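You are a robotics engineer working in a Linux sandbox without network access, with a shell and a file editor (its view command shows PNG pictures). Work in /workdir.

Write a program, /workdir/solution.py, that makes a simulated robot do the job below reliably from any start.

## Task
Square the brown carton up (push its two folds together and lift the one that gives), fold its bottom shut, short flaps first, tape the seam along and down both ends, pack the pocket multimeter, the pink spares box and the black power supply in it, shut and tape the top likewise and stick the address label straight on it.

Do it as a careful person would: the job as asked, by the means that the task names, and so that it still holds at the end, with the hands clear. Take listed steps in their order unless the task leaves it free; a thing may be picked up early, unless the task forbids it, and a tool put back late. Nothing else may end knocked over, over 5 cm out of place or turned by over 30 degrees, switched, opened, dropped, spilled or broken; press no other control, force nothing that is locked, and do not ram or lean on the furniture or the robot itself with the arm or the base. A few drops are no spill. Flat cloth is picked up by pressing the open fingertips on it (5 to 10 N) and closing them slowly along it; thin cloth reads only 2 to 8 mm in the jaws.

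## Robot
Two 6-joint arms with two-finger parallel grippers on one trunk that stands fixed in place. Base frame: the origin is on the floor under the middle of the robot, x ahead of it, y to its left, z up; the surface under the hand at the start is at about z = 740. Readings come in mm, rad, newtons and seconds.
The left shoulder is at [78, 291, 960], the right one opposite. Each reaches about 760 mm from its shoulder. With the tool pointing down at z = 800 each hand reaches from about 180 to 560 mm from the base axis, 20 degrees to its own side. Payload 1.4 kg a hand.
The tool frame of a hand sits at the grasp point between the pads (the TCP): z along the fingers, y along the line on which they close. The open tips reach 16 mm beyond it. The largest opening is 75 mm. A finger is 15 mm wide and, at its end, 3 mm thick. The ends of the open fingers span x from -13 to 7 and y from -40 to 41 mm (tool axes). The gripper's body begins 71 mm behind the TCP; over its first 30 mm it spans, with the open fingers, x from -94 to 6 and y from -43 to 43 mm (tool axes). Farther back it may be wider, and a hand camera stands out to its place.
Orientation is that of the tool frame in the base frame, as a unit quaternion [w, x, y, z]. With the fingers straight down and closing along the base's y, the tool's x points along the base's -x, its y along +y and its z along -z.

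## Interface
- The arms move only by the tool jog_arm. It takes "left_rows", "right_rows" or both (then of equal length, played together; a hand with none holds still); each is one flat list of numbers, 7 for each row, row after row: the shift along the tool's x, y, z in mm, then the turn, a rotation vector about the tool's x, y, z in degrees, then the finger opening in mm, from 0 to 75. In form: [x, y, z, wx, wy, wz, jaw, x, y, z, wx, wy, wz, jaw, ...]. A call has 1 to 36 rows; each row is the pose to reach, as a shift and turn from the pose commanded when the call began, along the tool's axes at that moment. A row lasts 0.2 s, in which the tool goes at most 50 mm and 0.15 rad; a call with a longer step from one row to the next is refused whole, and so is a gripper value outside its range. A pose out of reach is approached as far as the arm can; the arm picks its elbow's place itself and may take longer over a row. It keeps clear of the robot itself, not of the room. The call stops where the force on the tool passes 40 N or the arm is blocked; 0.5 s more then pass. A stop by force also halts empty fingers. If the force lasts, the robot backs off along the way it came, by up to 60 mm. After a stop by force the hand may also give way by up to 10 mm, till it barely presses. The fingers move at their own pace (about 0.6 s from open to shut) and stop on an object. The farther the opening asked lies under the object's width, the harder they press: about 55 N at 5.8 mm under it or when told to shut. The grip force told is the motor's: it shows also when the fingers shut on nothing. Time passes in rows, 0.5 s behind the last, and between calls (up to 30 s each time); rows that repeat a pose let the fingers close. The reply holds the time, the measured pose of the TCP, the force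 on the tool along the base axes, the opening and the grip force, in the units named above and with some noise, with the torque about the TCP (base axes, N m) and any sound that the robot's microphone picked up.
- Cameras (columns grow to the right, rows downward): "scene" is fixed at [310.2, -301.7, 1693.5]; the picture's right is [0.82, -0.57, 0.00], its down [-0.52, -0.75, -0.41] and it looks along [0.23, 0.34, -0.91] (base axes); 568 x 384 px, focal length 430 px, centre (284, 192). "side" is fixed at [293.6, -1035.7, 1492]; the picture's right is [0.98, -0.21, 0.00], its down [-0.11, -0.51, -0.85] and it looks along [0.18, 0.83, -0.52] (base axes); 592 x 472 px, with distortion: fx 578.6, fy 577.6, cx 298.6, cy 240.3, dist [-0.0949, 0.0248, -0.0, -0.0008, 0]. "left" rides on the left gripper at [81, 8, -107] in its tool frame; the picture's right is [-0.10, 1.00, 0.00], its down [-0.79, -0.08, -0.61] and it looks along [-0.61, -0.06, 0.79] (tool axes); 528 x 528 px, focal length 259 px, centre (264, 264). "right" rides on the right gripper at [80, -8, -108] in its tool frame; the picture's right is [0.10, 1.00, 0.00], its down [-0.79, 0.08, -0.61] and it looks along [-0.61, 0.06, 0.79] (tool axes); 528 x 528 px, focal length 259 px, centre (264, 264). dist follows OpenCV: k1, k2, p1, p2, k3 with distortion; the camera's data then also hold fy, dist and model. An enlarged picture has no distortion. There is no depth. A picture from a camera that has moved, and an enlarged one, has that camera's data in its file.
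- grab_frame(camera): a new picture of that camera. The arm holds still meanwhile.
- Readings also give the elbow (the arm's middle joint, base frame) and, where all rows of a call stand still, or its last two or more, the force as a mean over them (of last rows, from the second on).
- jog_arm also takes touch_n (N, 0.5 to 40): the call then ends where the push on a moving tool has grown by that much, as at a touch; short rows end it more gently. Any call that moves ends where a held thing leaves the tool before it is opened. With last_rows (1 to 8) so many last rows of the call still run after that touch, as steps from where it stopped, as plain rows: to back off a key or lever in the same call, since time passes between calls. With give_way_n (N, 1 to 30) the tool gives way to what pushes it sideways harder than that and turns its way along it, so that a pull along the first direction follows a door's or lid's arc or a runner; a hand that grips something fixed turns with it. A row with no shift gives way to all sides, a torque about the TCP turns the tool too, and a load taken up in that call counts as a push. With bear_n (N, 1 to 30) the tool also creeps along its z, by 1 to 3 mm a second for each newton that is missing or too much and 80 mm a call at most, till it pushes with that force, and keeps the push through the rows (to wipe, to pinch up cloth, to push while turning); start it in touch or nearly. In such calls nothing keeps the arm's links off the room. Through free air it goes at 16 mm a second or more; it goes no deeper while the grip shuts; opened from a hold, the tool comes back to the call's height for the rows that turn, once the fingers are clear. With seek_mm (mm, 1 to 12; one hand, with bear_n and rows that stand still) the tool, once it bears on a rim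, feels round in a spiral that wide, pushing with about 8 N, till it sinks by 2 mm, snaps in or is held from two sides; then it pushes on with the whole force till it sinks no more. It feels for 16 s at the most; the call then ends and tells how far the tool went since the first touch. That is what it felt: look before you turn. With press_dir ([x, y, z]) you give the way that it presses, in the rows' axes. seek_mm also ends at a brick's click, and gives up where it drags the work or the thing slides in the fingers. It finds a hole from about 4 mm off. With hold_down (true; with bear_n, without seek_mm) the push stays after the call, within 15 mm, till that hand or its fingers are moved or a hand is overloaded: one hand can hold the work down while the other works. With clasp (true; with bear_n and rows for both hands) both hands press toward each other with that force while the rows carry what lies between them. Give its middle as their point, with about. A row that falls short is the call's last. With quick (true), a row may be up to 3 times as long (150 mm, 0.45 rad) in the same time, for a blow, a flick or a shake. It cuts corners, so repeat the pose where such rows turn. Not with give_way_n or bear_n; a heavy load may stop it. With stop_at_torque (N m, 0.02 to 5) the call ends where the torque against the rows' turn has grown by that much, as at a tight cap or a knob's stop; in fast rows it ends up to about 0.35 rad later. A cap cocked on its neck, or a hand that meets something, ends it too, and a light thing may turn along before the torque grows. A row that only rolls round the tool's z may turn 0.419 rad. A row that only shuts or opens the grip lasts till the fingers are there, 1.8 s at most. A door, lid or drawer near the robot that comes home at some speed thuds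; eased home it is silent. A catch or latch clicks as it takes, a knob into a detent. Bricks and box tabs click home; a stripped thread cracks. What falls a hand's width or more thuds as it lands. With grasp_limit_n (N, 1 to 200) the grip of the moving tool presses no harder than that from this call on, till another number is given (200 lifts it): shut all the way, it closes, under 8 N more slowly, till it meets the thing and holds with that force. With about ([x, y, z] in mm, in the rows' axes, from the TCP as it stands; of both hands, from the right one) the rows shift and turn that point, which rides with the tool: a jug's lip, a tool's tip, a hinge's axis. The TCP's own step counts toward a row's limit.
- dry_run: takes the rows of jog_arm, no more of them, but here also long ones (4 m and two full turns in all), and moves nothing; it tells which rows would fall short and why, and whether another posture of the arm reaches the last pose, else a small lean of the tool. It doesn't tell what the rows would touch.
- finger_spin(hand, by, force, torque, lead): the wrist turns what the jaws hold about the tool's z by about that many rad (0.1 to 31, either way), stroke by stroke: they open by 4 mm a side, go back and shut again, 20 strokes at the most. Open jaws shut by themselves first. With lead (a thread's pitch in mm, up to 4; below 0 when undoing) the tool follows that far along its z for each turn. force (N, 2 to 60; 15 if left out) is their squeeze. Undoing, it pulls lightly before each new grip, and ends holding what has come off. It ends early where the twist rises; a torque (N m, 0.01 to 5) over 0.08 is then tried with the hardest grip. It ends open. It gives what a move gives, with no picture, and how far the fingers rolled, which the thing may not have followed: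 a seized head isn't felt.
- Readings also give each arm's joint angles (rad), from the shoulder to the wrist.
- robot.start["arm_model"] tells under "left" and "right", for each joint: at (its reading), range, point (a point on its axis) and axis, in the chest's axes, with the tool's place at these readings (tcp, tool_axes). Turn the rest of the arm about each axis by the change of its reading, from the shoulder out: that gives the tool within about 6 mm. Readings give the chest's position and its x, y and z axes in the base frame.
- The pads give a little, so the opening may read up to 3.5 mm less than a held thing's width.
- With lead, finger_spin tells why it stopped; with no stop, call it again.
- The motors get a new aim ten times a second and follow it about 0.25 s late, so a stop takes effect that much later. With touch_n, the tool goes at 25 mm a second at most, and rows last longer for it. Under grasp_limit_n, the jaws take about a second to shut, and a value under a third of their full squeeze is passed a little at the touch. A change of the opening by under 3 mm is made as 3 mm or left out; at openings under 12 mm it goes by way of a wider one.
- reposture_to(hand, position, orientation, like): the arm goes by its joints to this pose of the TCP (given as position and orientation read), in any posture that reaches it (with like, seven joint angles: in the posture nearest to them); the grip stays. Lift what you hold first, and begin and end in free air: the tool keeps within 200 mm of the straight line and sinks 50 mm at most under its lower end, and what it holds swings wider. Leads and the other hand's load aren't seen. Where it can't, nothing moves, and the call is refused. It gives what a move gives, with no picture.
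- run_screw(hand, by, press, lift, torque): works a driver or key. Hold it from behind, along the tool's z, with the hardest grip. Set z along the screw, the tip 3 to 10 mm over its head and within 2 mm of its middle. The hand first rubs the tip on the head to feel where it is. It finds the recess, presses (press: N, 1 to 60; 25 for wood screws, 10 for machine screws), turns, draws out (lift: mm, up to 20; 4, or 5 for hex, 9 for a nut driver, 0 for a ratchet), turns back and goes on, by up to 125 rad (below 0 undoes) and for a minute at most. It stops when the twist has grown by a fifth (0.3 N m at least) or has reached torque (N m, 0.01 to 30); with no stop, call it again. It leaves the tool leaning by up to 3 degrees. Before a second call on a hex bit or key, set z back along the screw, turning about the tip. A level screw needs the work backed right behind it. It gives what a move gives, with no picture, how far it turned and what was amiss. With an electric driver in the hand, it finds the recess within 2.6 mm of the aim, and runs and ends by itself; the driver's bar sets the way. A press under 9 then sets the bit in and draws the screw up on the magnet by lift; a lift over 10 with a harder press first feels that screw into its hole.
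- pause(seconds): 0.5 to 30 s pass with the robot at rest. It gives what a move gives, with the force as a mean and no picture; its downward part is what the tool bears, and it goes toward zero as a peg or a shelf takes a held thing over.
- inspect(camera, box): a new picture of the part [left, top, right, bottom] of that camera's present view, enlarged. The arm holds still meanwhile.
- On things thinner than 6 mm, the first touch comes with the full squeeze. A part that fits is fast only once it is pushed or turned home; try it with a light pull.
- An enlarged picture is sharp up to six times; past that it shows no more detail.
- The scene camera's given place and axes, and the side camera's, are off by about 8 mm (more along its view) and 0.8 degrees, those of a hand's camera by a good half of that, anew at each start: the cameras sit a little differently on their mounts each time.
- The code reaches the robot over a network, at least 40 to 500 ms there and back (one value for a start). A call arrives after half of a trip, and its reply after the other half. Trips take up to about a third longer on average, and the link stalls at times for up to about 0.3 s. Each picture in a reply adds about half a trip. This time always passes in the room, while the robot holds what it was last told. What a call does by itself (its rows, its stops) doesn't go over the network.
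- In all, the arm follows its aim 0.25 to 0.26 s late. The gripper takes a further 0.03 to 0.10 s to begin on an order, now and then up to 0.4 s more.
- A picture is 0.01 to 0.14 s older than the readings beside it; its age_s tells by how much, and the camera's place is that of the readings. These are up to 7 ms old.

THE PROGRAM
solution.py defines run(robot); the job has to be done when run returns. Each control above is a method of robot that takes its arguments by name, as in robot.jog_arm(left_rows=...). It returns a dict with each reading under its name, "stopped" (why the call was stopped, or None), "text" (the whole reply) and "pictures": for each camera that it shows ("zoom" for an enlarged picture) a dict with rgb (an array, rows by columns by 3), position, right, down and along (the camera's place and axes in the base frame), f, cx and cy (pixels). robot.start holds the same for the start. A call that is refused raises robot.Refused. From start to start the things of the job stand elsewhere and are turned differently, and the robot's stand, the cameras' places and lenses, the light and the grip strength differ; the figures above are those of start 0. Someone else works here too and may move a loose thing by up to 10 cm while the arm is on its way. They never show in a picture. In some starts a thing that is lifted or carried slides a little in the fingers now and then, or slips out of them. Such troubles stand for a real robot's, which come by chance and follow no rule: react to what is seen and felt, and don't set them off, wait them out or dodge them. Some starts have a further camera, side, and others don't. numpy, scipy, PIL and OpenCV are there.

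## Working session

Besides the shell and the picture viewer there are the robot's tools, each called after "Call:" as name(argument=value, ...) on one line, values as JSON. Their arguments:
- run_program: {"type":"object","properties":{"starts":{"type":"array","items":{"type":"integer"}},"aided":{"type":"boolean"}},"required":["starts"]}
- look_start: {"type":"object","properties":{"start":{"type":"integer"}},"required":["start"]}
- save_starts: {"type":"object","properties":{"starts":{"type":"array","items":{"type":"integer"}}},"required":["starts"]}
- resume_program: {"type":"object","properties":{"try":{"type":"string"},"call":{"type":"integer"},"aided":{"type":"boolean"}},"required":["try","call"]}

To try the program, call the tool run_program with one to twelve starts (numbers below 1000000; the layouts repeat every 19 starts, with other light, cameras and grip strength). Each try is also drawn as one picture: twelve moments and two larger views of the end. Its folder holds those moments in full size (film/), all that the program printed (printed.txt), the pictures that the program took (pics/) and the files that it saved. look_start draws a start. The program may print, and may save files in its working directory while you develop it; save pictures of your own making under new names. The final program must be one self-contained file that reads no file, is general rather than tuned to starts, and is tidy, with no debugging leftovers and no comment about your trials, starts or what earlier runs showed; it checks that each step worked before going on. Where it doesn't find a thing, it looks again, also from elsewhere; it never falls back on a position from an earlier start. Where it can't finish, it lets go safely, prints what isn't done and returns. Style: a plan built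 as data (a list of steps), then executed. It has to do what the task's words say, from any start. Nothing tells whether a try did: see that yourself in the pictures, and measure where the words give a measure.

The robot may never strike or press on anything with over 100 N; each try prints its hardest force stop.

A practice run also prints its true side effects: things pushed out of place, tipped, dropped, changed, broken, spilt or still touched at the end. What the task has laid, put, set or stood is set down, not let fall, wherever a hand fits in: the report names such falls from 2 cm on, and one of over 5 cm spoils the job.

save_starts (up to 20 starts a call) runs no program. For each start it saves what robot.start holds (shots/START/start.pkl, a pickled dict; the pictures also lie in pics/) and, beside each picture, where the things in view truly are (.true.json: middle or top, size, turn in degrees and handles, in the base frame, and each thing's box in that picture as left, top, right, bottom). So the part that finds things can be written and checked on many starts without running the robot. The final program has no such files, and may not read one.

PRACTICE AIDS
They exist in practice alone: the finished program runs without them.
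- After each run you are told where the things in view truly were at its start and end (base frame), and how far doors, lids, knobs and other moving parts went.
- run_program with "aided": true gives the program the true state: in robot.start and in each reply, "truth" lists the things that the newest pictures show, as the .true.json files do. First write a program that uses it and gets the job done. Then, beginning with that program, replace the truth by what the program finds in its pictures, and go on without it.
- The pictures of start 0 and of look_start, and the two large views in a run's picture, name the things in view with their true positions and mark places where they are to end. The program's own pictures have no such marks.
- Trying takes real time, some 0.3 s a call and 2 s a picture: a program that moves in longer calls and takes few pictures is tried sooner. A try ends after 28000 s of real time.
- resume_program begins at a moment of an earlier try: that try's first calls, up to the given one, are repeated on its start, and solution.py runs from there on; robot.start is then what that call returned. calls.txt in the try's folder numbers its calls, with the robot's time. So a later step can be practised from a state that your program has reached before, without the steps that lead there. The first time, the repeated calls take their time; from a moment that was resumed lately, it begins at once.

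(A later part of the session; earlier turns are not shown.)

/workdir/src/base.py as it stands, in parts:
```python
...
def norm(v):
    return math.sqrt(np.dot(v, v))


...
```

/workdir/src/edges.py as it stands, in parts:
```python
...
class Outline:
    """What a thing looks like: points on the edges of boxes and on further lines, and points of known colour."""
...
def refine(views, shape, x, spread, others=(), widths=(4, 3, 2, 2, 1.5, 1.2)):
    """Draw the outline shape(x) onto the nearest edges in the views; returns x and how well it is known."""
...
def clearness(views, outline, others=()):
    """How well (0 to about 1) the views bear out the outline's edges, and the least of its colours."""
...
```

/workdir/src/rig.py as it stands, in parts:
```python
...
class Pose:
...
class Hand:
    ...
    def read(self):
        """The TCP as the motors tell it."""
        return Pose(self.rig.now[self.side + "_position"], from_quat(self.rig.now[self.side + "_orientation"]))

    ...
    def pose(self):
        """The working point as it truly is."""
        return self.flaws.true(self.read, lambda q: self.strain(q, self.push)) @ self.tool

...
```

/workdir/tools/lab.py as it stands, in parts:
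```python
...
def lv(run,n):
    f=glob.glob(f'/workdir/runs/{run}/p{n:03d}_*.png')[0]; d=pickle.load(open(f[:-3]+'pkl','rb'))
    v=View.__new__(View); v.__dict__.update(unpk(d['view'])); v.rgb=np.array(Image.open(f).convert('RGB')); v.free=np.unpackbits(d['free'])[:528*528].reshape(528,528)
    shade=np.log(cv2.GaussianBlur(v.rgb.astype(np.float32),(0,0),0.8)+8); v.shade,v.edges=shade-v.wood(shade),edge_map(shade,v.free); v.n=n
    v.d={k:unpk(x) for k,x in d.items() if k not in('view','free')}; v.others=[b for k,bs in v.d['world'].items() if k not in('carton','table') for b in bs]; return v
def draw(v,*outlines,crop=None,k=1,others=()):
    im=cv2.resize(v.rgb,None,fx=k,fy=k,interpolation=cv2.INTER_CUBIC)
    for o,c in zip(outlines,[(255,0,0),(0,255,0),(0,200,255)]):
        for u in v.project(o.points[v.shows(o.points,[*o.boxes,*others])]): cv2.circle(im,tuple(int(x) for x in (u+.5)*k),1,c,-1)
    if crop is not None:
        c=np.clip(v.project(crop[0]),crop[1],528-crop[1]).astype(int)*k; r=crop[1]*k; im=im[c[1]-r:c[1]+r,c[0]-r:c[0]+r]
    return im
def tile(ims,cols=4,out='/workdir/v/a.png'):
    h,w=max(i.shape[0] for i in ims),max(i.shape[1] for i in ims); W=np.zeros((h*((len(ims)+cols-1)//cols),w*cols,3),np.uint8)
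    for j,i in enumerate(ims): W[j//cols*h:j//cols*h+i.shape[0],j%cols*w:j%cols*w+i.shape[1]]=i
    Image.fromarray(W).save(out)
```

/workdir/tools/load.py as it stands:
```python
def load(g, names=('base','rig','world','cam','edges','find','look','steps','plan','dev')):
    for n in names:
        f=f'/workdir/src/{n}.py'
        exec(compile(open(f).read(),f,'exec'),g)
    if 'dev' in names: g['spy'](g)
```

```bash
cd /workdir; cat src/rig.py; cat tools/fake.py tools/go.py tools/l.sh tools/lab.py
```

```text
class Trouble(Exception):
    """A step did not work out."""


class Pose:
    def __init__(self, p, R=np.eye(3)):
        self.p, self.R = np.array(p, float), np.array(R, float)

    def __matmul__(self, other):
        if isinstance(other, Pose):
            return Pose(self.p + self.R @ other.p, self.R @ other.R)
        return np.asarray(other, float) @ self.R.T + self.p

    def __add__(self, shift):
        return Pose(self.p + shift, self.R)

    def __sub__(self, shift):
        return Pose(self.p - shift, self.R)

    def inv(self):
        return Pose(-self.R.T @ self.p, self.R.T)

    def toward(self, other, t):
        return Pose(self.p + (other.p - self.p) * t, self.R @ from_rotvec(rotvec(self.R.T @ other.R) * t))

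    def turned(self, axis, deg, about=None):
        about = self.p if about is None else about
        Q = rot(axis, deg)
        return Pose(about + Q @ (self.p - about), Q @ self.R)

    def gap(self, other):
        """Distance (mm) and angle (degrees) to another pose."""
        return norm(other.p - self.p), math.degrees(norm(rotvec(self.R.T @ other.R)))


ORIGIN, TIP = Pose((0, 0, 0)), Pose((3, 0, 16))
SPRINGS = vec(330, 280, 250, 11.5, 14, 10)
PLAY = np.radians(vec(0.035, 0.035, 0.035, 0.4, 0.4, 0.4))
FOOT_LEAN = np.radians(vec(0, -0.85, 0))
SWEEP = vec(500, 500, 400, 260, 200, 120)


def shoulder(side):
    return vec(60, 300 if side == "left" else -300, 960)


def pose_for(side, q):
    """The pose of the TCP at these joint angles."""
    s = 1.0 if side == "left" else -1.0
    r, n = heading(math.degrees(-s * q[0])), heading(math.degrees(-s * q[0]) + 90)
    fore, pitch, yaw = q[1] + q[2] - FORE_BEND, q[1] + q[2] + q[3], s * (q[4] - math.pi / 2)
    link = r * math.sin(pitch) + UP * math.cos(pitch)
    w = (shoulder(side) + r * (20 + UPPER * math.sin(q[1]) + FORE * math.sin(fore))
         + UP * (UPPER * math.cos(q[1]) + FORE * math.cos(fore)) + link * WRIST)
    z = link * math.cos(yaw) + n * math.sin(yaw)
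    x0 = cross(n, link)
    x = x0 * math.cos(q[5]) - s * cross(z, x0) * math.sin(q[5])
    return Pose(w + z * HAND + x * CRANK, np.column_stack([x, cross(z, x), z]))


def own_weight(side, q):
    """The torques (N m) that the arm's own weight puts on its joints."""
    s = 1.0 if side == "left" else -1.0
    upper, fore, pitch = UPPER * math.sin(q[1]), FORE * math.sin(q[1] + q[2] - FORE_BEND), q[1] + q[2] + q[3]
    yaw = s * (q[4] - math.pi / 2)
    hand = (WRIST + 50 * math.cos(yaw)) * math.sin(pitch)
    return vec(0, 2.95 * upper + 1.72 * fore + hand, 1.72 * fore + hand, hand, 50 * s * math.sin(yaw) * math.cos(pitch), 0) / 102


def jacobian(side, q, tool=TIP):
    """Shift (m) and turn (rad) of the working point for a radian of each joint."""
    at, columns = pose_for(side, q) @ tool, []
    for k in range(6):
        near = pose_for(side, q + np.eye(6)[k] * 1e-4) @ tool
        D = near.R @ at.R.T
        columns.append(vec(*(near.p - at.p) / 1000, D[2, 1], D[0, 2], D[1, 0]) / 1e-4)
    return np.column_stack(columns)


class Flaws:
    """How an arm differs from its readings: the joints' zeros, the place of its foot and the slip of its camera."""
    SPREAD = vec(0.012, 0.012, 0.015, 0.05, 0.025, 0.03, 11, 3, 3, 0.005, 0.005, 0.004, 3, 3, 9, 0.006, 0.006, 0.006)

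    def __init__(self, side, x=np.zeros(18)):
        x, foot = x * self.SPREAD, Pose(shoulder(side))
        self.side, self.zero, self.slip = side, x[:6], Pose(x[12:15], from_rotvec(x[15:]))
        self.base = foot @ Pose(x[6:9], from_rotvec(x[9:12] + FOOT_LEAN)) @ foot.inv()

    def true(self, read, strain=lambda q: 0.0):
        """The TCP as it truly is when the motors tell read."""
        q = joints_for(self.side, read.p, read.R)[0] + self.zero
        return self.base @ pose_for(self.side, q + PLAY * (own_weight(self.side, q) - strain(q)))

    def joints(self, tcp):
        """The true joint angles for a pose of the TCP, and the room left to their limits."""
        tcp = self.base.inv() @ tcp
        return joints_for(self.side, tcp.p, tcp.R, self.zero)


class Hand:
    """One arm: its working point (tool), where that is to be (goal) and what it is to exert there (push)."""

    def __init__(self, side, rig):
        self.side, self.rig = side, rig
        self.tool, self.load, self.held, self.carried = TIP, None, None, None
        self.flaws, self.push, self.bias = Flaws(side), np.zeros(3), np.zeros(6)
        self.aim, self.goal, self.astray = self.read, self.pose, False
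        self.jaw = float(np.clip(self.width, 0, 75))

    @property
    def read(self):
        """The TCP as the motors tell it."""
        return Pose(self.rig.now[self.side + "_position"], from_quat(self.rig.now[self.side + "_orientation"]))

    @property
    def pose(self):
        """The working point as it truly is."""
        return self.flaws.true(self.read, lambda q: self.strain(q, self.push)) @ self.tool

    @property
    def width(self):
        return self.rig.now[self.side + "_grip_width"]

    @property
    def force(self):
        return np.array(self.rig.now[self.side + "_force"])

    @property
    def miss(self):
        return self.pose.p - self.goal.p

    def use(self, tool, load=None):
        """Work with another point of the hand; load is the weight (N) it carries and its place from that point."""
        self.goal = self.goal @ self.tool.inv() @ tool
        self.tool, self.load, self.bias = tool, load, np.zeros(6)

    def joints(self, pose):
        return self.flaws.joints(pose @ self.tool.inv())[0]

    def posed(self, q):
        return self.flaws.base @ pose_for(self.side, q) @ self.tool

    def reach(self, pose):
        return self.flaws.joints(pose @ self.tool.inv())[1]

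    def balls(self, pose=None, jaw=None):
        return arm_balls(self.side, (pose or self.goal) @ self.tool.inv(), self.jaw if jaw is None else jaw, self.carried)

    def room(self, pose, jaw=None, but=(), alone=False):
        """How far the arm would be from the things around it and, unless alone, from the other arm."""
        balls = self.balls(pose, jaw)
        room = clearance(balls, self.rig.things(*but))
        room = min(room, np.min(balls[:-FOREARM_BALLS, 0] - balls[:-FOREARM_BALLS, 3]) - TRUNK_FRONT)
        other = self.rig.right if self is self.rig.left else self.rig.left
        return room if alone else min(room, apart(balls, other.balls()) - 10)

    def ease(self, pose, jaw=None, axes=np.eye(3), near=None, **things):
        """Turn a pose about its working point no more than it takes to be in reach and clear of things."""
        boxes = [b for group in {**self.rig.world, **things}.values() for b in group if b.distance(pose.p) < 420]
        turned = lambda w: Pose(pose.p, pose.R @ from_rotvec(w @ axes))

        def lacks(w):
            balls = self.balls(turned(w), jaw)
            need = np.minimum(0.16 * np.linalg.norm(balls[:, :3] - pose.p, axis=1) - 4, 15) + balls[:, 3]
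            room = np.min([b.distance(balls[:, :3]) for b in boxes], axis=0)
            return np.concatenate([w * 8, [100 * max(0.0, 0.17 - self.reach(turned(w)))], np.maximum(need - room, 0)])

        first = np.zeros(len(axes)) if near is None else axes @ rotvec(pose.R.T @ near.R)
        return turned(least_squares(lacks, first, x_scale=0.1, max_nfev=25, ftol=1e-3).x)

    def strain(self, q, push):
        """The joint torques that it takes to exert push and to bear the load."""
        if not self.load and not push.any():
            return np.zeros(6)
        weight, place = self.load or (0.0, np.zeros(3))
        torque = cross((pose_for(self.side, q) @ self.tool).R @ place / 1000, UP * weight)
        return jacobian(self.side, q, self.tool).T @ vec(*push + UP * weight, *torque)

    def command(self, goal, push):
        """The TCP pose to ask for, so that the springy joints leave the working point at goal."""
        q = self.joints(goal)
        give = self.strain(q, push) * (1 / SPRINGS + PLAY) - PLAY * own_weight(self.side, q)
        return pose_for(self.side, q - self.flaws.zero + self.bias + give)

    def trim(self, *held, gain=0.9):
        """Correct for what the hand missed its goal by, except along the directions in which something holds it."""
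        for n in held:
            self.goal = self.goal + n * (n @ self.miss)
        q = self.joints(self.goal)
        J = jacobian(self.side, q, self.tool)
        slip = vec(*-self.miss / 1000, *rotvec(self.goal.R @ self.pose.R.T))
        free = np.eye(6) - sum(np.outer(vec(*n, 0, 0, 0), vec(*n, 0, 0, 0)) for n in held)
        give = free @ (J / SPRINGS) @ J.T @ free
        self.bias = self.bias + gain * J.T @ np.linalg.solve(give + np.eye(6) * 1e-5, free @ slip) / SPRINGS


class Rig:
    """The robot, moved by poses in the base frame."""

    def __init__(self, robot):
        self.robot, self.now = robot, robot.start
        self.left, self.right = Hand("left", self), Hand("right", self)
        self.hands = {"left": self.left, "right": self.right}
        self.world = {"table": [TABLE_TOP], "stand": STAND}

    def things(self, *but):
        return [box for name, boxes in self.world.items() if name not in but for box in boxes]

    def go(self, *keys, speed=200.0, turn=40.0, rest=2, **options):
        """Move through keys ({side: pose, side_push: force, side_jaw: opening}); returns why it stopped, or None."""
        hands = [h for s, h in self.hands.items() if any(k.startswith(s) for key in keys for k in key)]
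        rows = {h.side: [] for h in hands}
        last = {h.side: h.aim for h in hands}
        for key in keys:
            ends = {h.side: (key.get(h.side, h.goal), key.get(h.side + "_push", h.push)) for h in hands}
            gaps = [h.goal.gap(ends[h.side][0]) for h in hands]
            parts = max([1] + [math.ceil(max(d / 120, a / 25)) for d, a in gaps])
            for k in range(1, parts + 1):
                aims = {h.side: h.command(h.goal.toward(ends[h.side][0], k / parts),
                                          h.push + (ends[h.side][1] - h.push) * k / parts) for h in hands}
                step, swing = min(48.0, key.get("speed", speed) * 0.2), min(8.2, key.get("turn", turn) * 0.2)
                n = max([key.get("rows", 1)] + [math.ceil(max(d / step, a / swing) - 1e-6)
                                                for d, a in (last[s].gap(aims[s]) for s in aims)])
                for h in hands:
                    jaw = key.get(h.side + "_jaw", h.jaw)
                    rows[h.side] += [(last[h.side].toward(aims[h.side], (i + 1) / n), jaw) for i in range(n)]
                last = aims
            for h in hands:
                h.goal, h.push = ends[h.side]
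                h.jaw = key.get(h.side + "_jaw", h.jaw)
        return self.play({s: r + r[-1:] * rest for s, r in rows.items()}, **options)

    def move(self, *keys, **options):
        why = self.go(*keys, **options)
        if why:
            raise Trouble(f"a hand was stopped: {why}")

    def play(self, rows, **options):
        for first in range(0, max(len(r) for r in rows.values()), 36):
            args = {}
            for s, r in rows.items():
                back, flat = self.hands[s].aim.inv(), []
                for pose, jaw in r[first:first + 36]:
                    step = back @ pose
                    flat += [*step.p, *np.degrees(rotvec(step.R)), np.clip(jaw, 0, 75)]
                args[s + "_rows"] = [round(float(x), 4) for x in flat]
            self.now = self.robot.jog_arm(**args, **options)
            short = [float(a) + 100 * float(b) for a, b in re.findall(r"short by ([\d.]+) mm and ([\d.]+) rad", self.now["text"])]
            why = self.now["stopped"] or ("out of reach" if max(short, default=0) > 9 else None)
            for s, r in rows.items():
                hand = self.hands[s]
                hand.astray = hand.astray or bool(why or short)
                hand.aim = hand.read if why else r[first:first + 36][-1][0]
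                if why:
                    hand.push, hand.bias = np.zeros(3), np.zeros(6)
                    hand.goal = hand.pose
            if why:
                return why
        return None

    def way(self, side, goal, jaw):
        """Poses that lead the hand to goal through free air: trees grown in the joints from both ends, then straightened."""
        hand, dice = self.hands[side], np.random.default_rng(0)
        jaw = max(jaw, hand.jaw)
        ends = [hand.joints(p) for p in (hand.goal, goal)]
        rooms = [hand.room(p, jaw) - 2 for p in (hand.goal, goal)]
        length = lambda a, b: np.linalg.norm((a - b) * SWEEP, axis=-1)
        steps = lambda a, b: np.linspace(a, b, 2 + int(length(a, b) / 18))[1:]

        def free(q):
            return hand.room(hand.posed(q), jaw) >= min([22.0] + [r + 0.08 * length(q, e) for r, e in zip(rooms, ends)])

        def grow(tree, to):
            route = min(tree, key=lambda route: length(route[-1], to))
            for q in itertools.takewhile(free, steps(route[-1], to)):
                route = route + [q]
                tree.append(route)
            return route

        trees = [[[q]] for q in ends]
        routes = [grow(trees[0], ends[1]), [ends[1]]]
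        for k in itertools.count():
            if length(routes[0][-1], routes[1][-1]) < 1e-6:
                break
            if k > 1500:
                raise Trouble(f"no free way for the {side} hand")
            q = ends[0] + (ends[1] - ends[0]) * dice.uniform() + dice.normal(0, 0.25 + min(k, 300) / 600, 6)
            routes[k % 2] = grow(trees[k % 2], np.clip(q, LIMITS[:, 0] + 0.25, LIMITS[:, 1] - 0.15))
            routes[1 - k % 2] = grow(trees[1 - k % 2], routes[k % 2][-1])
        route = routes[0] + routes[1][-2::-1]
        for _ in range(40 if k else 0):
            i, j = sorted(dice.integers(0, len(route), 2))
            if j > i + 2 and all(free(q) for q in steps(route[i], route[j])):
                route[i + 1:j + 1] = list(steps(route[i], route[j]))
        return [hand.posed(q) for q in route[2:-1:2]] + [goal]

    def travel(self, side, goal, jaw=None, speed=230.0, **options):
        """Move one hand through free air."""
        hand = self.hands[side]
        jaw = hand.jaw if jaw is None else jaw
        hand.bias = np.zeros(6)
        keys = [{side: p, side + "_push": np.zeros(3), side + "_jaw": jaw} for p in self.way(side, goal, jaw)]
        self.move(*keys, speed=speed, **options)
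        if hand.astray:
            with contextlib.suppress(self.robot.Refused):
                self.now = self.robot.reposture_to(hand=side, position=hand.aim.p.tolist(), orientation=to_quat(hand.aim.R),
                                                   like=self.now[side + "_joint angles"])
                hand.astray = False

    def let_go(self, *sides):
        """Stop pushing, and leave the hands where they are."""
        for side in sides:
            self.hands[side].bias = np.zeros(6)
        self.go({**{s: Pose(self.hands[s].pose.p, self.hands[s].goal.R) for s in sides}, **{s + "_push": np.zeros(3) for s in sides}},
                speed=80, rest=0)

    def grip(self, side, opening, **options):
        return self.go({side + "_jaw": opening}, rest=1, **options)

    def pause(self, seconds=0.5):
        self.now = self.robot.pause(seconds=seconds)
# dry run of solution.py on an ideal robot with ideal eyes: catches slips, unreachable rows and near misses
import sys,os,runpy,pickle,shutil,json,glob,time,traceback
import numpy as np
D=f'/tmp/fake{os.getpid()}'; os.makedirs(D); os.chdir(D)
g=runpy.run_path('/workdir/solution.py'); G=g['run'].__globals__; Pose=G['Pose']
EDGES=[300,154,310,180,150,194,150,300,290,150,230,156,335,320,296,345,220,290,196]
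BRINKS=[440,330,335,370,300,255,380,490,455,305,405,340,335,350,250,320,320,370,330]
class Fake:
    class Refused(Exception): pass
    def __init__(s,n):
        s.start=pickle.load(open(f'/workdir/shots/{n}/start.pkl','rb')); s.now=dict(s.start); s.worst={}; s.t=0
    def out(s): return {**s.now,'stopped':None,'text':'','truth':[],'pictures':{**s.start['pictures'],'zoom':s.start['pictures']['scene']}}
    def jog_arm(s,**k):
        job=G['JOB'][0]; rig=job.rig; s.now={**rig.now}; f=sys._getframe(); where=[]
        while f:
            if f.f_code.co_filename.endswith('steps.py'): where.append(f'{f.f_code.co_name}:{f.f_lineno}')
            f=f.f_back
        B={}
        for side in ('left','right'):
            if side+'_rows' in k:
                h=rig.hands[side]; R=np.reshape(k[side+'_rows'],(-1,7)); P=[h.aim@Pose(r[:3],G['from_rotvec'](np.radians(r[3:6]))) for r in R]
                room=[G['joints_for'](side,p.p,p.R) for p in P]; i=int(np.argmin([r[1] for r in room]))
                if room[i][1]<0.05: s.bad(where,side[0]+' reach',round(room[i][1],2),np.degrees(room[i][0]).round().astype(int))
                B[side]=[G['arm_balls'](side,h.flaws.true(p),r[6],h.carried) for p,r in zip(P,R)]
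                for n,b in rig.world.items():
                    if n not in('carton',G['FLAT'],'table',*getattr(job,'touch',())):
                        c=min(G['clearance'](x,b) for x in B[side][::2]+B[side][-1:])
                        if c<3 and not (n in G['ITEMS'] or n in(G['GUN'],G['LABEL'])) or c<3 and b[0].distance(h.goal.p)>(130 if n==G['GUN'] else 45): s.bad(where,side[0]+' hits '+n,round(c),min(((G['clearance'](y[None],b),tuple(y.round().astype(int).tolist())) for x in B[side][::2]+B[side][-1:] for y in x[np.argsort(np.min([q.distance(x[:,:3]) for q in b],0)-x[:,3])[:1]]))[1])
                p=h.goal@h.tool.inv(); q=h.flaws.joints(p)[0]; p=G['pose_for'](side,q-G['PLAY']*(G['own_weight'](side,q)-h.strain(q,h.push)))
                s.now[side+'_position']=p.p.tolist(); s.now[side+'_orientation']=G['to_quat'](p.R); s.now[side+'_grip_width']=R[-1,6] if R[-1,6] else next((G['HOLDS'][n].width for n,q in job.places.items() if n in G['HOLDS'] and (h.held==n or n in rig.world and min(b.distance((h.goal@h.tool.inv()).p) for b in rig.world[n])<12)),3)
        n=len(R); s.t+=n*.2+.8
        c=min(G['apart'](*[B[x][i] if x in B else rig.hands[x].balls() for x in('left','right')]) for i in range(0,n,2))
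        if c<3: s.bad(where,'arms',round(c))
        return s.out()
    def bad(s,where,what,v,*more):
        k=(where[0] if where else '',what)
        if k not in s.worst or v<s.worst[k][0]: s.worst[k]=(v,*more)
    def __getattr__(s,name):
        def f(**k): s.now={**G['JOB'][0].rig.now}; s.t+=k.get('seconds',0); return s.out()
        return f
def seen(self,name,*sides,afresh=False,**k):
    for side in sides if afresh else (): self.step_back(side,self.rig.world[name][0].pose.p,300)
    return 0
def seen_carton(self,*sides,afresh=False,**k):
    for side in sides if afresh else (): self.step_back(side,self.box.place.p+(0,0,110),370)
    return 0
G['Job'].see,G['Job'].see_carton,G['Job'].see_held=seen,seen_carton,lambda *a:None
ALL=pickle.load(open('/workdir/tools/layouts.pkl','rb'))
for n in ([int(a) for a in sys.argv[1:]] or range(19)):
    def survey(job):
        for k,p in G['unpk'](ALL[n]).items(): job.know(G['FLAT'] if k=='carton' else k,p)
        job.brink,job.edge,job.gun_home=BRINKS[n],EDGES[n],job.places[G['GUN']]; G['park'](job,'left','right')
    G['PLAN'][0]=G['PLAN'][0]._replace(action=survey); G['begin']=(lambda b:lambda robot,*a:b(robot))(G['begin']); F=Fake(n); t=time.time(); msg=[]; G['L']=lambda *a:msg.append(a); G['START']=0
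    if 'FAKE_HOOK' in G: G['FAKE_HOOK'](G)
    try: g['run'](F)
    except Exception: traceback.print_exc(limit=-4)
    w=G['JOB'][0].work
    print(n,f'{F.t:.0f}s cpu{time.time()-t:.0f}',w and w[G["ON_FLAPS"]].p[:2],''.join(a[0][0] for a in msg if a[0]=='pick'),*[m for m in msg if m[0] in('TROUBLE','SAY')],*[f'\n     {k[0]} {k[1]} {" ".join(map(str,v))}' for k,v in F.worst.items()])
shutil.rmtree(D)
# go.py LAST NTROUBLES [RUN MARK [extra code]]: write the dev solution.py (from the start, or resumed at a mark) and print the call number
import sys,re,glob
a=sys.argv[1:]; src="import sys; sys.path.insert(0,'/workdir/tools')\nfrom load import load; load(globals())\ndef run(robot):\n"
if len(a)<3: src+=f"    play(begin(robot),'{a[0]}',{a[1]})\n"
else:
    src+=f"    job=begin(robot,'{a[2]}','{a[3]}'); {a[4] if a[4:] else 'pass'}\n    play(job,'{a[0]}',{a[1]},{a[3].startswith('trouble')})\n"
    print(re.findall(f'MARK {a[3]} call \\d+',open(glob.glob(f'/workdir/runs/{a[2]}*/log.txt')[0]).read()))
open('/workdir/solution.py','w').write(src)
#!/bin/bash
# l.sh RUN [from-pattern] [to-pattern]: compact log
for d in /workdir/runs/$1*; do echo "== ${d##*/}"; sed -n "/${2:-.}/,/${3:-ZZZZ}/p" $d/log.txt | sed -E "s/ (${X:-lB|rB|fB|kB|lw})=[0-9-]+//g; s/ (kt|ft|lt|rt)=-?[0-3]\b//g; s/rip(, rip)+/rip+/; s/ +/ /g" | cut -c1-${W:-140}; grep -A14 Traceback $d/printed.txt | tail -5; done
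# offline helpers: exec(open('/workdir/tools/lab.py').read())
import sys,glob; sys.path.insert(0,'/workdir/tools')
from load import load; import os; os.makedirs('/tmp/w',exist_ok=True); os.chdir('/tmp/w'); load(globals())
ALL=pickle.load(open('/workdir/tools/layouts.pkl','rb'))
EDGES=[300,154,310,180,150,194,150,300,290,150,230,156,335,320,296,345,220,290,196]
class R0:
    start=pickle.load(open('/workdir/shots/0/start.pkl','rb'))
def newjob(n=None):
    job=Job(Rig(R0)); JOB[0]=job
    if n is not None:
        for k,p in unpk(ALL[n]).items(): job.know(FLAT if k=='carton' else k,p)
        job.edge=EDGES[n]; job.gun_home=job.places[GUN]
    return job
def lv(run,n):
    f=glob.glob(f'/workdir/runs/{run}/p{n:03d}_*.png')[0]; d=pickle.load(open(f[:-3]+'pkl','rb'))
    v=View.__new__(View); v.__dict__.update(unpk(d['view'])); v.rgb=np.array(Image.open(f).convert('RGB')); v.free=np.unpackbits(d['free'])[:528*528].reshape(528,528)
    shade=np.log(cv2.GaussianBlur(v.rgb.astype(np.float32),(0,0),0.8)+8); v.shade,v.edges=shade-v.wood(shade),edge_map(shade,v.free); v.n=n
    v.d={k:unpk(x) for k,x in d.items() if k not in('view','free')}; v.others=[b for k,bs in v.d['world'].items() if k not in('carton','table') for b in bs]; return v
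def draw(v,*outlines,crop=None,k=1,others=()):
    im=cv2.resize(v.rgb,None,fx=k,fy=k,interpolation=cv2.INTER_CUBIC)
    for o,c in zip(outlines,[(255,0,0),(0,255,0),(0,200,255)]):
        for u in v.project(o.points[v.shows(o.points,[*o.boxes,*others])]): cv2.circle(im,tuple(int(x) for x in (u+.5)*k),1,c,-1)
    if crop is not None:
        c=np.clip(v.project(crop[0]),crop[1],528-crop[1]).astype(int)*k; r=crop[1]*k; im=im[c[1]-r:c[1]+r,c[0]-r:c[0]+r]
    return im
def tile(ims,cols=4,out='/workdir/v/a.png'):
    h,w=max(i.shape[0] for i in ims),max(i.shape[1] for i in ims); W=np.zeros((h*((len(ims)+cols-1)//cols),w*cols,3),np.uint8)
    for j,i in enumerate(ims): W[j//cols*h:j//cols*h+i.shape[0],j%cols*w:j%cols*w+i.shape[1]]=i
    Image.fromarray(W).save(out)
```

```bash
cd /workdir; cat /tmp/w/pk.py; cat src/edges.py | sed -n 1,160p
```

```text
exec(open('/workdir/tools/lab.py').read())
from scipy.optimize import minimize
job=newjob(0); hand=job.right
names=['lflap','lwall','rflap','rwall','nflap','nwall','fflap','fwall','floor']
BOX=[Carton(level((430,-165,TABLE),-59),ON_BOTTOM),Carton(level((460,-130,TABLE),-52),ON_BOTTOM)]
def test(name,x,y,lean,along,tilt,placed,show=False):
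    job.hold(hand,name,item_grip(name,lean,along)); w=ITEMS[name][1]; worst={}; reach=9
    for box in BOX:
        for z in (0,20,40,60,80,100,130):
            p=box.pose@Pose((x,y,2*CARD+z+3+w/2*sin(abs(tilt))),rot((1,0,0),tilt)); B=hand.balls(p,w+6*(z<30)); reach=min(reach,hand.reach(p))
            for nm,bx in zip(names[:8]+['item']*3,box.boxes()[:8]+[b.at(box.pose) for b in placed]):
                d=bx.distance(B[:,:3])-B[:,3]; k=d.argmin()
                if d[k]<worst.get(nm,(15,))[0]: worst[nm]=(round(d[k],1),tuple(((p@hand.tool.inv()).inv()@B[k,:3]).round().astype(int).tolist()))
    if show: print(name,np.round([x,y,lean,along,tilt]),round(reach,2),worst)
    return min([v[0] for v in worst.values()]+[15])
M,P,S=ITEMS
placed=[BODIES[M][0].at(Pose((0,-44,7)))]
for a in ((0,-3,0,0,8),(0,5,0,0,11),(5,5,0,0,11),(10,5,5,0,11),(20,5,10,0,11),(10,10,5,0,14)): test(M,*a,[],1)
for a in ((-40,30,-12,26,18),(-40,30,-12,26,21),(-36,30,-8,26,19),(-30,30,-4,26,19),(-42,32,-14,24,20)): test(P,*a,placed,1)
placed.append(BODIES[P][0].at(Pose((-38,30,7))))
for a in ((58,30,32,0,18),(58,30,25,-12,18),(58,30,20,-20,18),(58,28,20,-20,16),(60,30,34,0,18)): test(S,*a,placed,1)
COLOURS = {"yellow": ((0.0, -0.65, 0.05), (0.12, 0.35, 0.45)), "pink": ((0.13, 0.31, 0.15), (0.1, 0.12, 0.4)),
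           "black": ((-0.15, 0.27, -0.75), (0.12, 0.17, 0.4)), "white": ((-0.21, 0.29, 0.5), (0.12, 0.14, 0.3)),
           "orange": ((0.17, -0.4, -0.05), (0.12, 0.22, 0.4)), "blue": ((-0.52, 0.62, -0.2), (0.22, 0.22, 0.45)),
           "wood": ((0.0, 0.0, 0.0), (0.06, 0.12, 0.45))}
PIXEL = 2.0


class Outline:
    """What a thing looks like: points on the edges of boxes and on further lines, and points of known colour."""

    def __init__(self, boxes=(), lines=(), step=14.0, **colours):
        lines = list(lines)
        for box in boxes:
            for axis in np.nonzero(box.half > 4)[0]:
                for corner in itertools.product(*[(1,) if k == axis else (-1, 1) for k in range(3)]):
                    lines.append(box.pose @ (box.half * corner * [(1, 1, 1), 1 - 2 * np.eye(3)[axis]]))
        counts = [max(1, int(norm(b - a) / step + 0.371)) for a, b in lines]
        self.boxes, self.colours = list(boxes), {name: np.array(points, float) for name, points in colours.items()}
        self.points = np.vstack([a + np.outer((np.arange(n) + 0.5) / n, b - a) for (a, b), n in zip(lines, counts)])
        self.ways = np.repeat([unit(b - a) for a, b in lines], counts, axis=0)

    def at(self, place):
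        moved = copy.copy(self)
        moved.points, moved.ways = place @ self.points, self.ways @ place.R.T
        moved.boxes = [b.at(place) for b in self.boxes]
        moved.colours = {name: place @ points for name, points in self.colours.items()}
        return moved


def loop(points):
    points = np.array(points, float)
    return list(zip(points, np.roll(points, 1, axis=0)))


def circle(centre, radius, n):
    return [centre + heading(360 * k / n) * radius for k in range(n)]


def rectangle(x, y, z):
    return [(x / 2, y / 2, z), (-x / 2, y / 2, z), (-x / 2, -y / 2, z), (x / 2, -y / 2, z)]


def border(x, y, z):
    return [a + (b - a) * f for a, b in loop(rectangle(x, y, z)) for f in (0, 0.25, 0.5, 0.75)]


def in_sight(points, eye, boxes):
    """Which of the points no box hides from the eye."""
    seen = np.ones(len(points), bool)
    for box in boxes:
        start, half = box.pose.inv() @ eye, np.maximum(box.half - 0.3, 0.01)
        along = (points - eye) @ box.pose.R + 1e-9
        a, b = (-half - start) / along, (half - start) / along
        seen &= np.minimum(a, b).max(1) > np.minimum(np.maximum(a, b).min(1), 1)
    return seen


def edge_map(shade, free):
    """How clear an edge runs through each pixel (0 to about 1), as a vector at twice the angle of its normal."""
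    gx, gy = (cv2.Sobel(shade, -1, *d) / 8 for d in ((1, 0), (0, 1)))
    xx, xy, yy = (np.mean(a * b, -1) for a, b in ((gx, gx), (gx, gy), (gy, gy)))
    grain = 5 * np.median((xx + yy)[free > 0]) + 0.008 ** 2
    return np.dstack([xx - yy, 2 * xy]) * (0.7 / grain / (1 + (xx + yy) / grain) ** 0.9 * free)[..., None].astype(np.float32)


def doubled(normal):
    return np.stack([normal[..., 0] ** 2 - normal[..., 1] ** 2, 2 * normal[..., 0] * normal[..., 1]], -1)


def likeness(shade, colour):
    """How well (0 to 1) shades, measured against the table top, go with a colour."""
    red, green, blue = np.moveaxis(shade, -1, 0)
    middle, spread = np.float32(COLOURS[colour])
    return np.exp(-np.sum(((np.stack([red - green, blue - green, green], -1) - middle) / spread) ** 2, -1) ** 2 / 4)


def plan(views, low, size, z, colours=(), edges=False):
    """Maps of colours and edges on a level grid (rows along y); near and steep views count most."""
    x, y = np.meshgrid(*(low[k] + PIXEL * np.arange(size[k]) for k in (0, 1)))
    grid, maps, total = np.dstack([x, y, np.full(x.shape, z)]), {}, 1e-3
    for view in views:
        uv = view.project(grid)
        free = view.pick(uv, view.free)
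        if free.sum() > 50:
            shade, height = view.sample(uv, view.shade), view.pose.p[2] - z
            weight = np.float32(free * (300 * height ** 2 / np.sum((grid - view.pose.p) ** 2, -1) ** 1.5) ** 2)
            found = {colour: likeness(shade, colour)[..., None] for colour in colours}
            if edges:
                sharp = edge_map(shade, free)
                found["edges"] = 2 * (cv2.GaussianBlur(sharp, (0, 0), 1) - cv2.GaussianBlur(sharp, (0, 0), 5))
            maps = {name: maps.get(name, 0) + m * weight[..., None] for name, m in found.items()}
            total = total + weight[..., None]
    return {name: m / total for name, m in maps.items()}


def search(views, outline, place, reach, turn, count=3):
    """The likeliest places of a thing on the table, within reach (mm) and turn (degrees) of place."""
    there = outline.at(place)
    seen = np.mean([in_sight(there.points, v.pose.p, there.boxes) for v in views], axis=0) > 0.4
    seen = np.nonzero(seen & (np.abs(there.ways[:, 2]) < 0.1))[0]
    seen = seen[::1 + len(seen) // 160]
    marks = [("edges", p, w, 1 / len(seen)) for p, w in zip(outline.points[seen], outline.ways[seen])]
    marks += [(name, p, None, 1 / len(ps) / len(outline.colours)) for name, ps in outline.colours.items() for p in ps]
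    radius = max(norm(p[:2]) for _, p, _, _ in marks)
    rim, size = int(radius / PIXEL) + 2, np.broadcast_to(np.int32(np.array(reach) * 2 / PIXEL + 1), 2)
    low, storey = place.p[:2] - np.array(reach), lambda p: 5 * round(p[2] / 5)
    maps = {}
    for z in {storey(p) for _, p, _, _ in marks}:
        names = {name for name, p, _, _ in marks if storey(p) == z}
        maps[z] = plan(views, low - rim * PIXEL, size + 2 * rim, TABLE + z, names - {"edges"}, "edges" in names)
    found = []
    for yaw in bearing(place.R[:, 0]) + np.linspace(-turn, turn, 1 + 2 * math.ceil(turn * radius / 380)):
        R, score = rot(UP, yaw), np.zeros(size[::-1], np.float32)
        for name, p, way, weight in marks:
            if name in maps[storey(p)]:
                i, j = np.rint((R @ p)[:2] / PIXEL).astype(int) + rim
                part = maps[storey(p)][name][j:j + size[1], i:i + size[0]]
                for k, factor in enumerate([1] if way is None else -doubled(R @ way)):
                    score += part[..., k] * np.float32(weight * factor)
        j, i = np.unravel_index(score.argmax(), score.shape)
        found.append((score[j, i], level((*low + PIXEL * vec(i, j), TABLE), yaw)))
    best = []
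    for _, spot in sorted(found, key=lambda f: -f[0]):
        if all(max(np.divide(spot.gap(b), (10, 8))) > 1 for b in best):
            best.append(spot)
    return best[:count]


def refine(views, shape, x, spread, others=(), widths=(4, 3, 2, 2, 1.5, 1.2)):
    """Draw the outline shape(x) onto the nearest edges in the views; returns x and how well it is known."""
    x, first, spread = np.array(x, float), np.array(x, float), np.array(spread, float)
    for width in widths:
        outline, offsets, rows = shape(x), np.linspace(-2.5, 2.5, 31) * width, [np.zeros((0, len(x) + 1))]
        moves = np.array([shape(x + step * 0.01).points - outline.points for step in np.diag(spread)])
        for view in views:
            k = view.shows(outline.points, [*outline.boxes, *others])
            if k.any():
                uv, normal, strength = view.edges_near(outline.points[k], outline.ways[k], offsets)
                weight = np.maximum(strength, 0) ** 2 * np.exp(-0.5 * (offsets / width) ** 2) + 1e-9
                near = weight * (np.abs(offsets - offsets[weight.argmax(1), None]) < 1.3)
                slopes = np.sum((view.project(outline.points[k] + moves[:, k]) - uv) * normal, -1).T / 0.01
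                rows.append(np.column_stack([slopes, near @ offsets / near.sum(1)]) * np.sqrt(weight.max(1))[:, None] / width)
        J, r = np.vstack(rows)[:, :-1], np.vstack(rows)[:, -1]
        doubt = np.linalg.inv(J.T @ J + np.eye(len(x)))
        x += spread * (doubt @ (J.T @ r - (x - first) / spread))
    return x, spread * np.sqrt(np.diag(doubt))


def clearness(views, outline, others=()):
    """How well (0 to about 1) the views bear out the outline's edges, and the least of its colours."""
    edges, colours = [np.zeros(10)], {name: [np.zeros(1)] for name in outline.colours}
    for view in views:
        k = view.shows(outline.points, [*outline.boxes, *others])
        if k.any():
            strength = view.edges_near(outline.points[k], outline.ways[k], vec(-0.8, 0, 0.8, -7, -5, 5, 7))[2]
            edges.append(strength[:, :3].max(1) - np.maximum(strength[:, 3:].mean(1), 0))
        for name, points in outline.colours.items():
            shade = view.sample(view.project(points)[None], view.shade)[0]
            colours[name].append(likeness(shade, name)[view.shows(points, others)])
    return np.mean(np.concatenate(edges)), min([np.mean(np.concatenate(c)) for c in colours.values()], default=1.0)
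```

```bash
cd /workdir; cat src/cam.py | sed -n 1,75p; tools/l.sh 057 "MARK slid call 266" "MARK ps" | cut -c1-150
```

```text
class View:
    """A picture of a hand's camera: pose.R has the picture's right, down and along as columns."""

    def __init__(self, pic, side, read, true, slip, balls):
        self.rgb, self.side, self.read = pic["rgb"], side, read
        self.f, self.centre = pic["f"], vec(pic["cx"], pic["cy"]) - 0.5
        axes = np.column_stack([pic["right"], pic["down"], pic["along"]])
        self.mount = read.inv() @ Pose(pic["position"], Rotation.from_matrix(axes).as_matrix())
        self.pose = true @ self.mount @ slip
        self.free = np.ones(self.rgb.shape[:2], np.uint8)
        for (x, y, z), r in zip(self.pose.inv() @ balls[:, :3], balls[:, 3]):
            if z > r + 25:
                radius = self.f * (r + 8) * norm((x, y, z)) / z ** 2
                cv2.circle(self.free, tuple(int(c) for c in self.centre + self.f * vec(x, y) / z), int(min(radius, 400)), 0, -1)
        self.free[:3], self.free[-3:], self.free[:, :3], self.free[:, -3:] = 0, 0, 0, 0
        shade = np.log(cv2.GaussianBlur(self.rgb.astype(np.float32), (0, 0), 0.8) + 8)
        self.shade, self.edges = shade - self.wood(shade), edge_map(shade, self.free)

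    def wood(self, shade):
        """The shade that the table top has in this picture."""
        uv = self.project([(x, y, TABLE) for x in range(330, 620, 12) for y in range(-650, 300, 12)])
        seen = self.pick(uv, shade)[self.pick(uv, self.free) > 0]
        seen = seen if len(seen) > 40 else shade[self.free > 0]
        woody = np.all(np.abs(np.diff(seen) + (0.3, 0.38)) < (0.2, 0.28), axis=1)
        return np.median(seen[woody] if woody.sum() > 20 else seen, axis=0)

    def place(self, flaws):
        """The camera's true pose."""
        return flaws.true(self.read) @ self.mount @ flaws.slip

    def project(self, points):
        q = (np.asarray(points, float) - self.pose.p) @ self.pose.R
        return q[..., :2] / np.maximum(q[..., 2:], 1.0) * self.f + self.centre

    def rays(self, uv):
        """Unit rays through these pixels, in the camera's axes."""
        xy = (np.asarray(uv, float) - self.centre) / self.f
        rays = np.concatenate([xy, np.ones_like(xy[..., :1])], -1)
        return rays / np.linalg.norm(rays, axis=-1, keepdims=True)

    def pick(self, uv, image):
        """An image's nearest pixels."""
        h, w = image.shape[:2]
        return image[np.clip(uv[..., 1] + 0.5, 0, h - 1).astype(int), np.clip(uv[..., 0] + 0.5, 0, w - 1).astype(int)]

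    def sample(self, uv, image):
        """An image's values between pixels; uv is a table of places."""
        uv = np.asarray(uv, np.float32)
        return cv2.remap(image, uv[..., 0], uv[..., 1], cv2.INTER_LINEAR, borderMode=cv2.BORDER_REPLICATE)

    def shows(self, points, boxes):
        return (self.pick(self.project(points), self.free) > 0) & in_sight(points, self.pose.p, boxes)

    def edges_near(self, points, ways, offsets):
        """The pixels and normals of points on lines, and how clear an edge runs beside each, by offset."""
        uv = self.project(points)
        along = self.project(points + ways) - uv
        normal = along[:, ::-1] * (1, -1) / (np.linalg.norm(along, axis=1, keepdims=True) + 1e-9)
        found = self.sample(uv[:, None] + normal[:, None] * offsets[:, None], self.edges)
        return uv, normal, np.sum(found * doubled(normal)[:, None], -1)


def feature_tracks(views):
    """Points that at least three views show: for each sighting the view, the point and the ray."""
    sift, rays, marks, links = cv2.SIFT_create(1500, contrastThreshold=0.025, enable_precise_upscale=True), [], [], []
    for view in views:
        spots, described = sift.detectAndCompute(cv2.cvtColor(view.rgb, cv2.COLOR_RGB2GRAY), view.free)
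        rays.append(view.rays(np.reshape([s.pt for s in spots], (-1, 2))))
        marks.append(np.sqrt(described / described.sum(1, keepdims=True)) if spots else np.zeros((0, 128)))
    first = np.cumsum([0] + [len(r) for r in rays])
    for i, j in itertools.combinations([k for k, r in enumerate(rays) if len(r) > 20], 2):
        alike = marks[i] @ marks[j].T
        b, (second, best) = alike.argmax(1), np.partition(alike, -2, axis=1)[:, -2:].T
        a = np.nonzero((alike.argmax(0)[b] == np.arange(len(b))) & (1 - best < 0.62 * (1 - second)))[0]
        normal = np.cross(rays[i][a] @ views[i].pose.R.T, rays[j][b[a]] @ views[j].pose.R.T)
== 057_start0
MARK slid call 266 t=699
 see multimeter p21 e0.44 c0.31 d0.3 moved [0.4 0.1] 
took pocket multimeter 54.9 lm0,0,0 F0,0,1 rm0,0,0 F0,0,0 C 499 -130 790 -63 90
held 62.4 [ 0.2 1. -2.3] 4.8 lm0,0,-1 F-1,0,-3 rm0,0,0 F0,0,0 C 499 -130 790 -63 90
held 66.1 [ 0.1 0.3 -2. ] -1.2 lm-2,1,-1 F2,-2,-1 rm0,-1,0 F0,0,0 C 499 -130 790 -63 90
 see multimeter p24 e0.45 c0.33 d0.3 moved [3.4 0.1] 
 see multimeter p25 e0.49 c0.58 d0.3 moved [1.8 0. ] 
took pocket multimeter 54.9 lm0,0,0 F1,0,0 rm0,0,1 F0,1,1 C 499 -130 790 -63 90
held 56.0 [-8.6 -1.4 10.1] -7.8 lm0,0,0 F1,0,0 rm0,-1,-2 F1,2,-2 C 499 -130 790 -63 90
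 see box p27 e0.31 d0.5 moved [1.6 0.6] skew -2/2 [1 1 0 2] 1s
 see box p28 e0.37 d0.4 moved [1.2 0.4] skew -3/2 [1 0 1 1] 1s
held 60.6 [-0.7 -0.8 -0.1] 0.1 lm0,0,0 F0,0,0 rm0,-1,0 F-4,0,-3 C 499 -130 790 -63 90
in lm0,0,0 F0,0,0 rm0,-1,0 F0,0,0 C 499 -130 790 -63 90
in lm0,0,0 F0,0,0 rm0,-1,0 F-2,-1,-1 C 499 -130 790 -63 90
in lm0,0,0 F0,0,0 rm0,0,1 F-4,0,-1 C 499 -130 790 -63 90
in lm0,0,0 F0,0,0 rm0,0,1 F-3,-1,-1 C 499 -130 790 -63 90
in lm0,0,0 F0,0,0 rm0,-2,-1 F3,1,-2 C 499 -130 790 -63 90
down 54.9 lm0,0,0 F0,0,0 rm2,-1,1 F-1,0,0 C 499 -130 790 -63 90
held 62.6 [-11.8 1.6 10.9] -3.6 lm0,0,0 F0,0,0 rm2,-1,1 F-1,0,0 C 499 -130 790 -63 90
out lm0,0,0 F0,0,0 rm1,0,-1 F2,1,-1 C 502 -129 790 -62 90
MARK pm call 307 t=794
 see box p32 e0.64 c0.68 d0.3 moved [1. 0.] 
took pink spares box 48.7 lm0,0,0 F0,0,0 rm0,0,1 F0,0,0 C 502 -129 790 -62 90
held 63.8 [-1.4 0.5 3.2] 0.1 lm0,0,0 F0,0,0 rm1,0,-1 F-1,0,-2 C 502 -129 790 -62 90
 see box p34 e0.36 d0.4 moved [3.8 2.6] skew -1/2 [1 1 1 1] 1s
held 65.7 [-2.6 -0. 2.8] -0.7 lm0,0,0 F0,0,0 rm2,-1,1 F2,1,0 C 502 -129 790 -62 90
in lm0,0,0 F0,0,0 rm1,-1,1 F1,0,1 C 502 -129 790 -62 90
in lm0,0,0 F0,0,0 rm0,0,1 F0,0,1 C 505 -141 790 -60 90
in lm0,0,0 F0,0,0 rm2,0,1 F0,-1,0 C 505 -140 790 -60 90
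in lm0,0,0 F0,0,0 rm0,1,3 F-4,-1,5 C 505 -140 790 -61 90
in lm0,0,0 F0,0,0 rm1,0,0 F-2,-1,0 C 505 -140 790 -61 90
down 48.7 lm0,0,0 F0,0,0 rm9,2,10 F-2,-1,12 C 505 -140 790 -61 90
held 51.0 [-10.5 0.5 -2.1] -7.5 lm0,0,0 F0,0,0 rm9,2,10 F-2,-1,12 C 505 -140 790 -61 90
out lm0,0,0 F0,0,0 rm0,-2,-1 F0,1,-1 C 504 -140 790 -61 90
MARK pp call 329 t=835
 see supply p38 e0.80 c0.76 d0.4 moved [0.9 1. ] 
took black power supply 44.8 lm0,0,-1 F-2,1,0 rm1,-1,0 F0,0,0 C 504 -140 790 -61 90
held 81.2 [-1.7 0.4 -0.8] 0.6 lm-1,0,-2 F1,0,-3 rm1,-1,0 F1,0,0 C 504 -140 790 -61 90
held 86.9 [-1.3 0.1 -0.1] 0.6 lm-1,1,-1 F5,-2,-2 rm1,-1,0 F0,0,0 C 504 -140 790 -61 90
 see supply p41 e0.70 c0.65 d0.4 moved [1.3 0.7] 
 see supply p42 e0.71 c0.80 d0.4 moved [0.8 0.1] 
took black power supply 44.8 lm0,0,-1 F1,0,0 rm0,0,0 F0,0,0 C 504 -140 790 -61 90
held 62.8 [ 0.5 0.3 -1.7] -0.9 lm0,0,-1 F1,0,0 rm-1,-1,-2 F0,1,-3 C 504 -140 790 -61 90
 see box p44 e0.32 d0.5 moved [9.2 0.7] skew -1/2 [1 1 0 1] 1s
 see box p45 e0.56 d0.2 moved [8.2 0.6] skew -2/2 [2 1 0 0] 1s
held 50.6 [ 0.1 -1.1 -1.1] -2.0 lm0,0,-1 F1,0,0 rm0,-2,-1 F-3,0,-3 C 504 -140 790 -61 90
in lm0,0,-1 F0,0,0 rm1,-2,0 F0,0,0 C 504 -140 790 -61 90
in lm0,0,-1 F0,0,0 rm0,-1,1 F-2,-1,0 C 504 -140 790 -61 90
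in lm0,0,-1 F1,0,0 rm1,-1,0 F-4,0,-1 C 504 -140 790 -61 90
in lm0,0,-1 F1,0,0 rm1,-1,1 F-3,-1,-1 C 504 -140 790 -61 90
in lm0,0,-1 F0,0,0 rm19,2,3 F-2,0,5 C 504 -140 790 -61 90
down 44.8 lm0,0,-1 F0,0,0 rm42,10,11 F0,2,20 ft=-15 C 504 -140 790 -61 90
held 56.5 [-0.2 -0.7 -1.3] 1.5 lm0,0,-1 F0,0,0 rm42,10,11 F0,2,20 ft=-15 C 504 -140 790 -61 90
out lm0,0,0 F0,0,0 rm1,-1,-1 F0,0,-1 ft=-4 C 504 -140 790 -61 90
MARK ps call 370 t=926
```

```bash
cd /workdir; cat > /tmp/w/h1.py <<'E'
exec(open('/workdir/tools/lab.py').read())
ims=[]
for f in sorted(glob.glob('/workdir/runs/05[3-7]*/p*_held_*.png')):
    run=f.split('/')[-2]; n=int(f.split('/')[-1][1:4]); v=lv(run,n); h=v.d['hands'][v.side]
    if h.held not in ITEMS: continue
    class RG: now=v.d['now']
    h.rig=RG; name=h.held
    grip=HOLDS[name].point@h.tool.inv(); tcp=h.pose@h.tool.inv()
    out=[]
    held=lambda x: Pose((x[0], x[3], x[1]), rot((0, 1, 0), x[2])) @ grip.inv()
    O=Outline(LOOKS[name].boxes,step=3,**{k:c for k,c in LOOKS[name].colours.items() if k!='wood'})
    shape=lambda x:O.at(tcp@held(x))
    for seed in itertools.product((0,-9,9),repeat=3):
        x,d=refine([v],shape,(*seed,0),(3,3,3,1),(),(12,8,5,3,2) if any(seed) else (5,3,2)); out.append((*clearness([v],shape(x)),x))
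    b=max(out,key=lambda o:o[0]-norm(o[2])/150)
    print(run,n,name[:9],'nom %.2f %.2f'%out[0][:2],out[0][2],'best %.2f %.2f'%b[:2],b[2])
    if run=='057_start0' and n in(22,26,29,30): ims.append(draw(v,shape(out[0][2]),shape(b[2])))
tile(ims,2)
E
python3 /tmp/w/h1.py
```

```text
057_start0 22 pocket mu nom 0.51 0.27 [-0.3  0.4  0.9 -0.1] best 0.66 0.08 [ 0.3 -2.4  5.1  1.1]
057_start0 23 pocket mu nom 0.61 0.18 [ 0.3 -0.4  0.2  0.2] best 0.67 0.22 [-0.  -1.7 -1.5  0.3]
057_start0 26 pocket mu nom 0.53 0.23 [-0.2 -0.6 -1.4 -0.3] best 0.66 0.05 [-8.6 10.1 -7.8 -1.4]
057_start0 29 pocket mu nom 0.61 0.07 [-0.7 -0.1  0.1 -0.8] best 0.61 0.07 [-0.7 -0.1  0.1 -0.8]
057_start0 30 pocket mu nom 0.60 0.01 [-0.7 -0.   0.2 -1.2] best 0.74 0.00 [-11.8  10.9  -3.6   1.6]
057_start0 33 pink spar nom 0.66 0.56 [-1.4  2.4 -0.6  0.5] best 0.66 0.56 [-1.4  2.4 -0.6  0.5]
057_start0 35 pink spar nom 0.67 0.05 [-2.2  1.9 -0.8  0. ] best 0.68 0.06 [-2.6  2.8 -0.7 -0. ]
057_start0 36 pink spar nom -0.00 0.16 [-0.1 -0.9 -1.3 -0.2] best 0.60 0.01 [-10.5  -2.1  -7.5   0.5]
057_start0 39 black pow nom 0.82 0.59 [-0.7 -0.7 -1.   0.4] best 0.82 0.59 [-0.7 -0.7 -1.   0.4]
057_start0 40 black pow nom 0.88 0.45 [-0.7 -0.3 -1.   0.1] best 0.88 0.45 [-1.3 -0.1  0.6  0.1]
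057_start0 43 black pow nom 0.63 0.75 [ 0.4 -1.5  1.   0.3] best 0.64 0.75 [ 0.5 -1.7 -0.9  0.3]
057_start0 46 black pow nom 0.51 0.67 [-0.1  0.1 -1.8 -0.8] best 0.58 0.66 [-1.1  8.9  8.7 -0.7]
057_start0 47 black pow nom 0.58 0.19 [-0.2 -1.2  1.6 -0.7] best 0.58 0.19 [-0.2 -1.2  1.6 -0.7]
```

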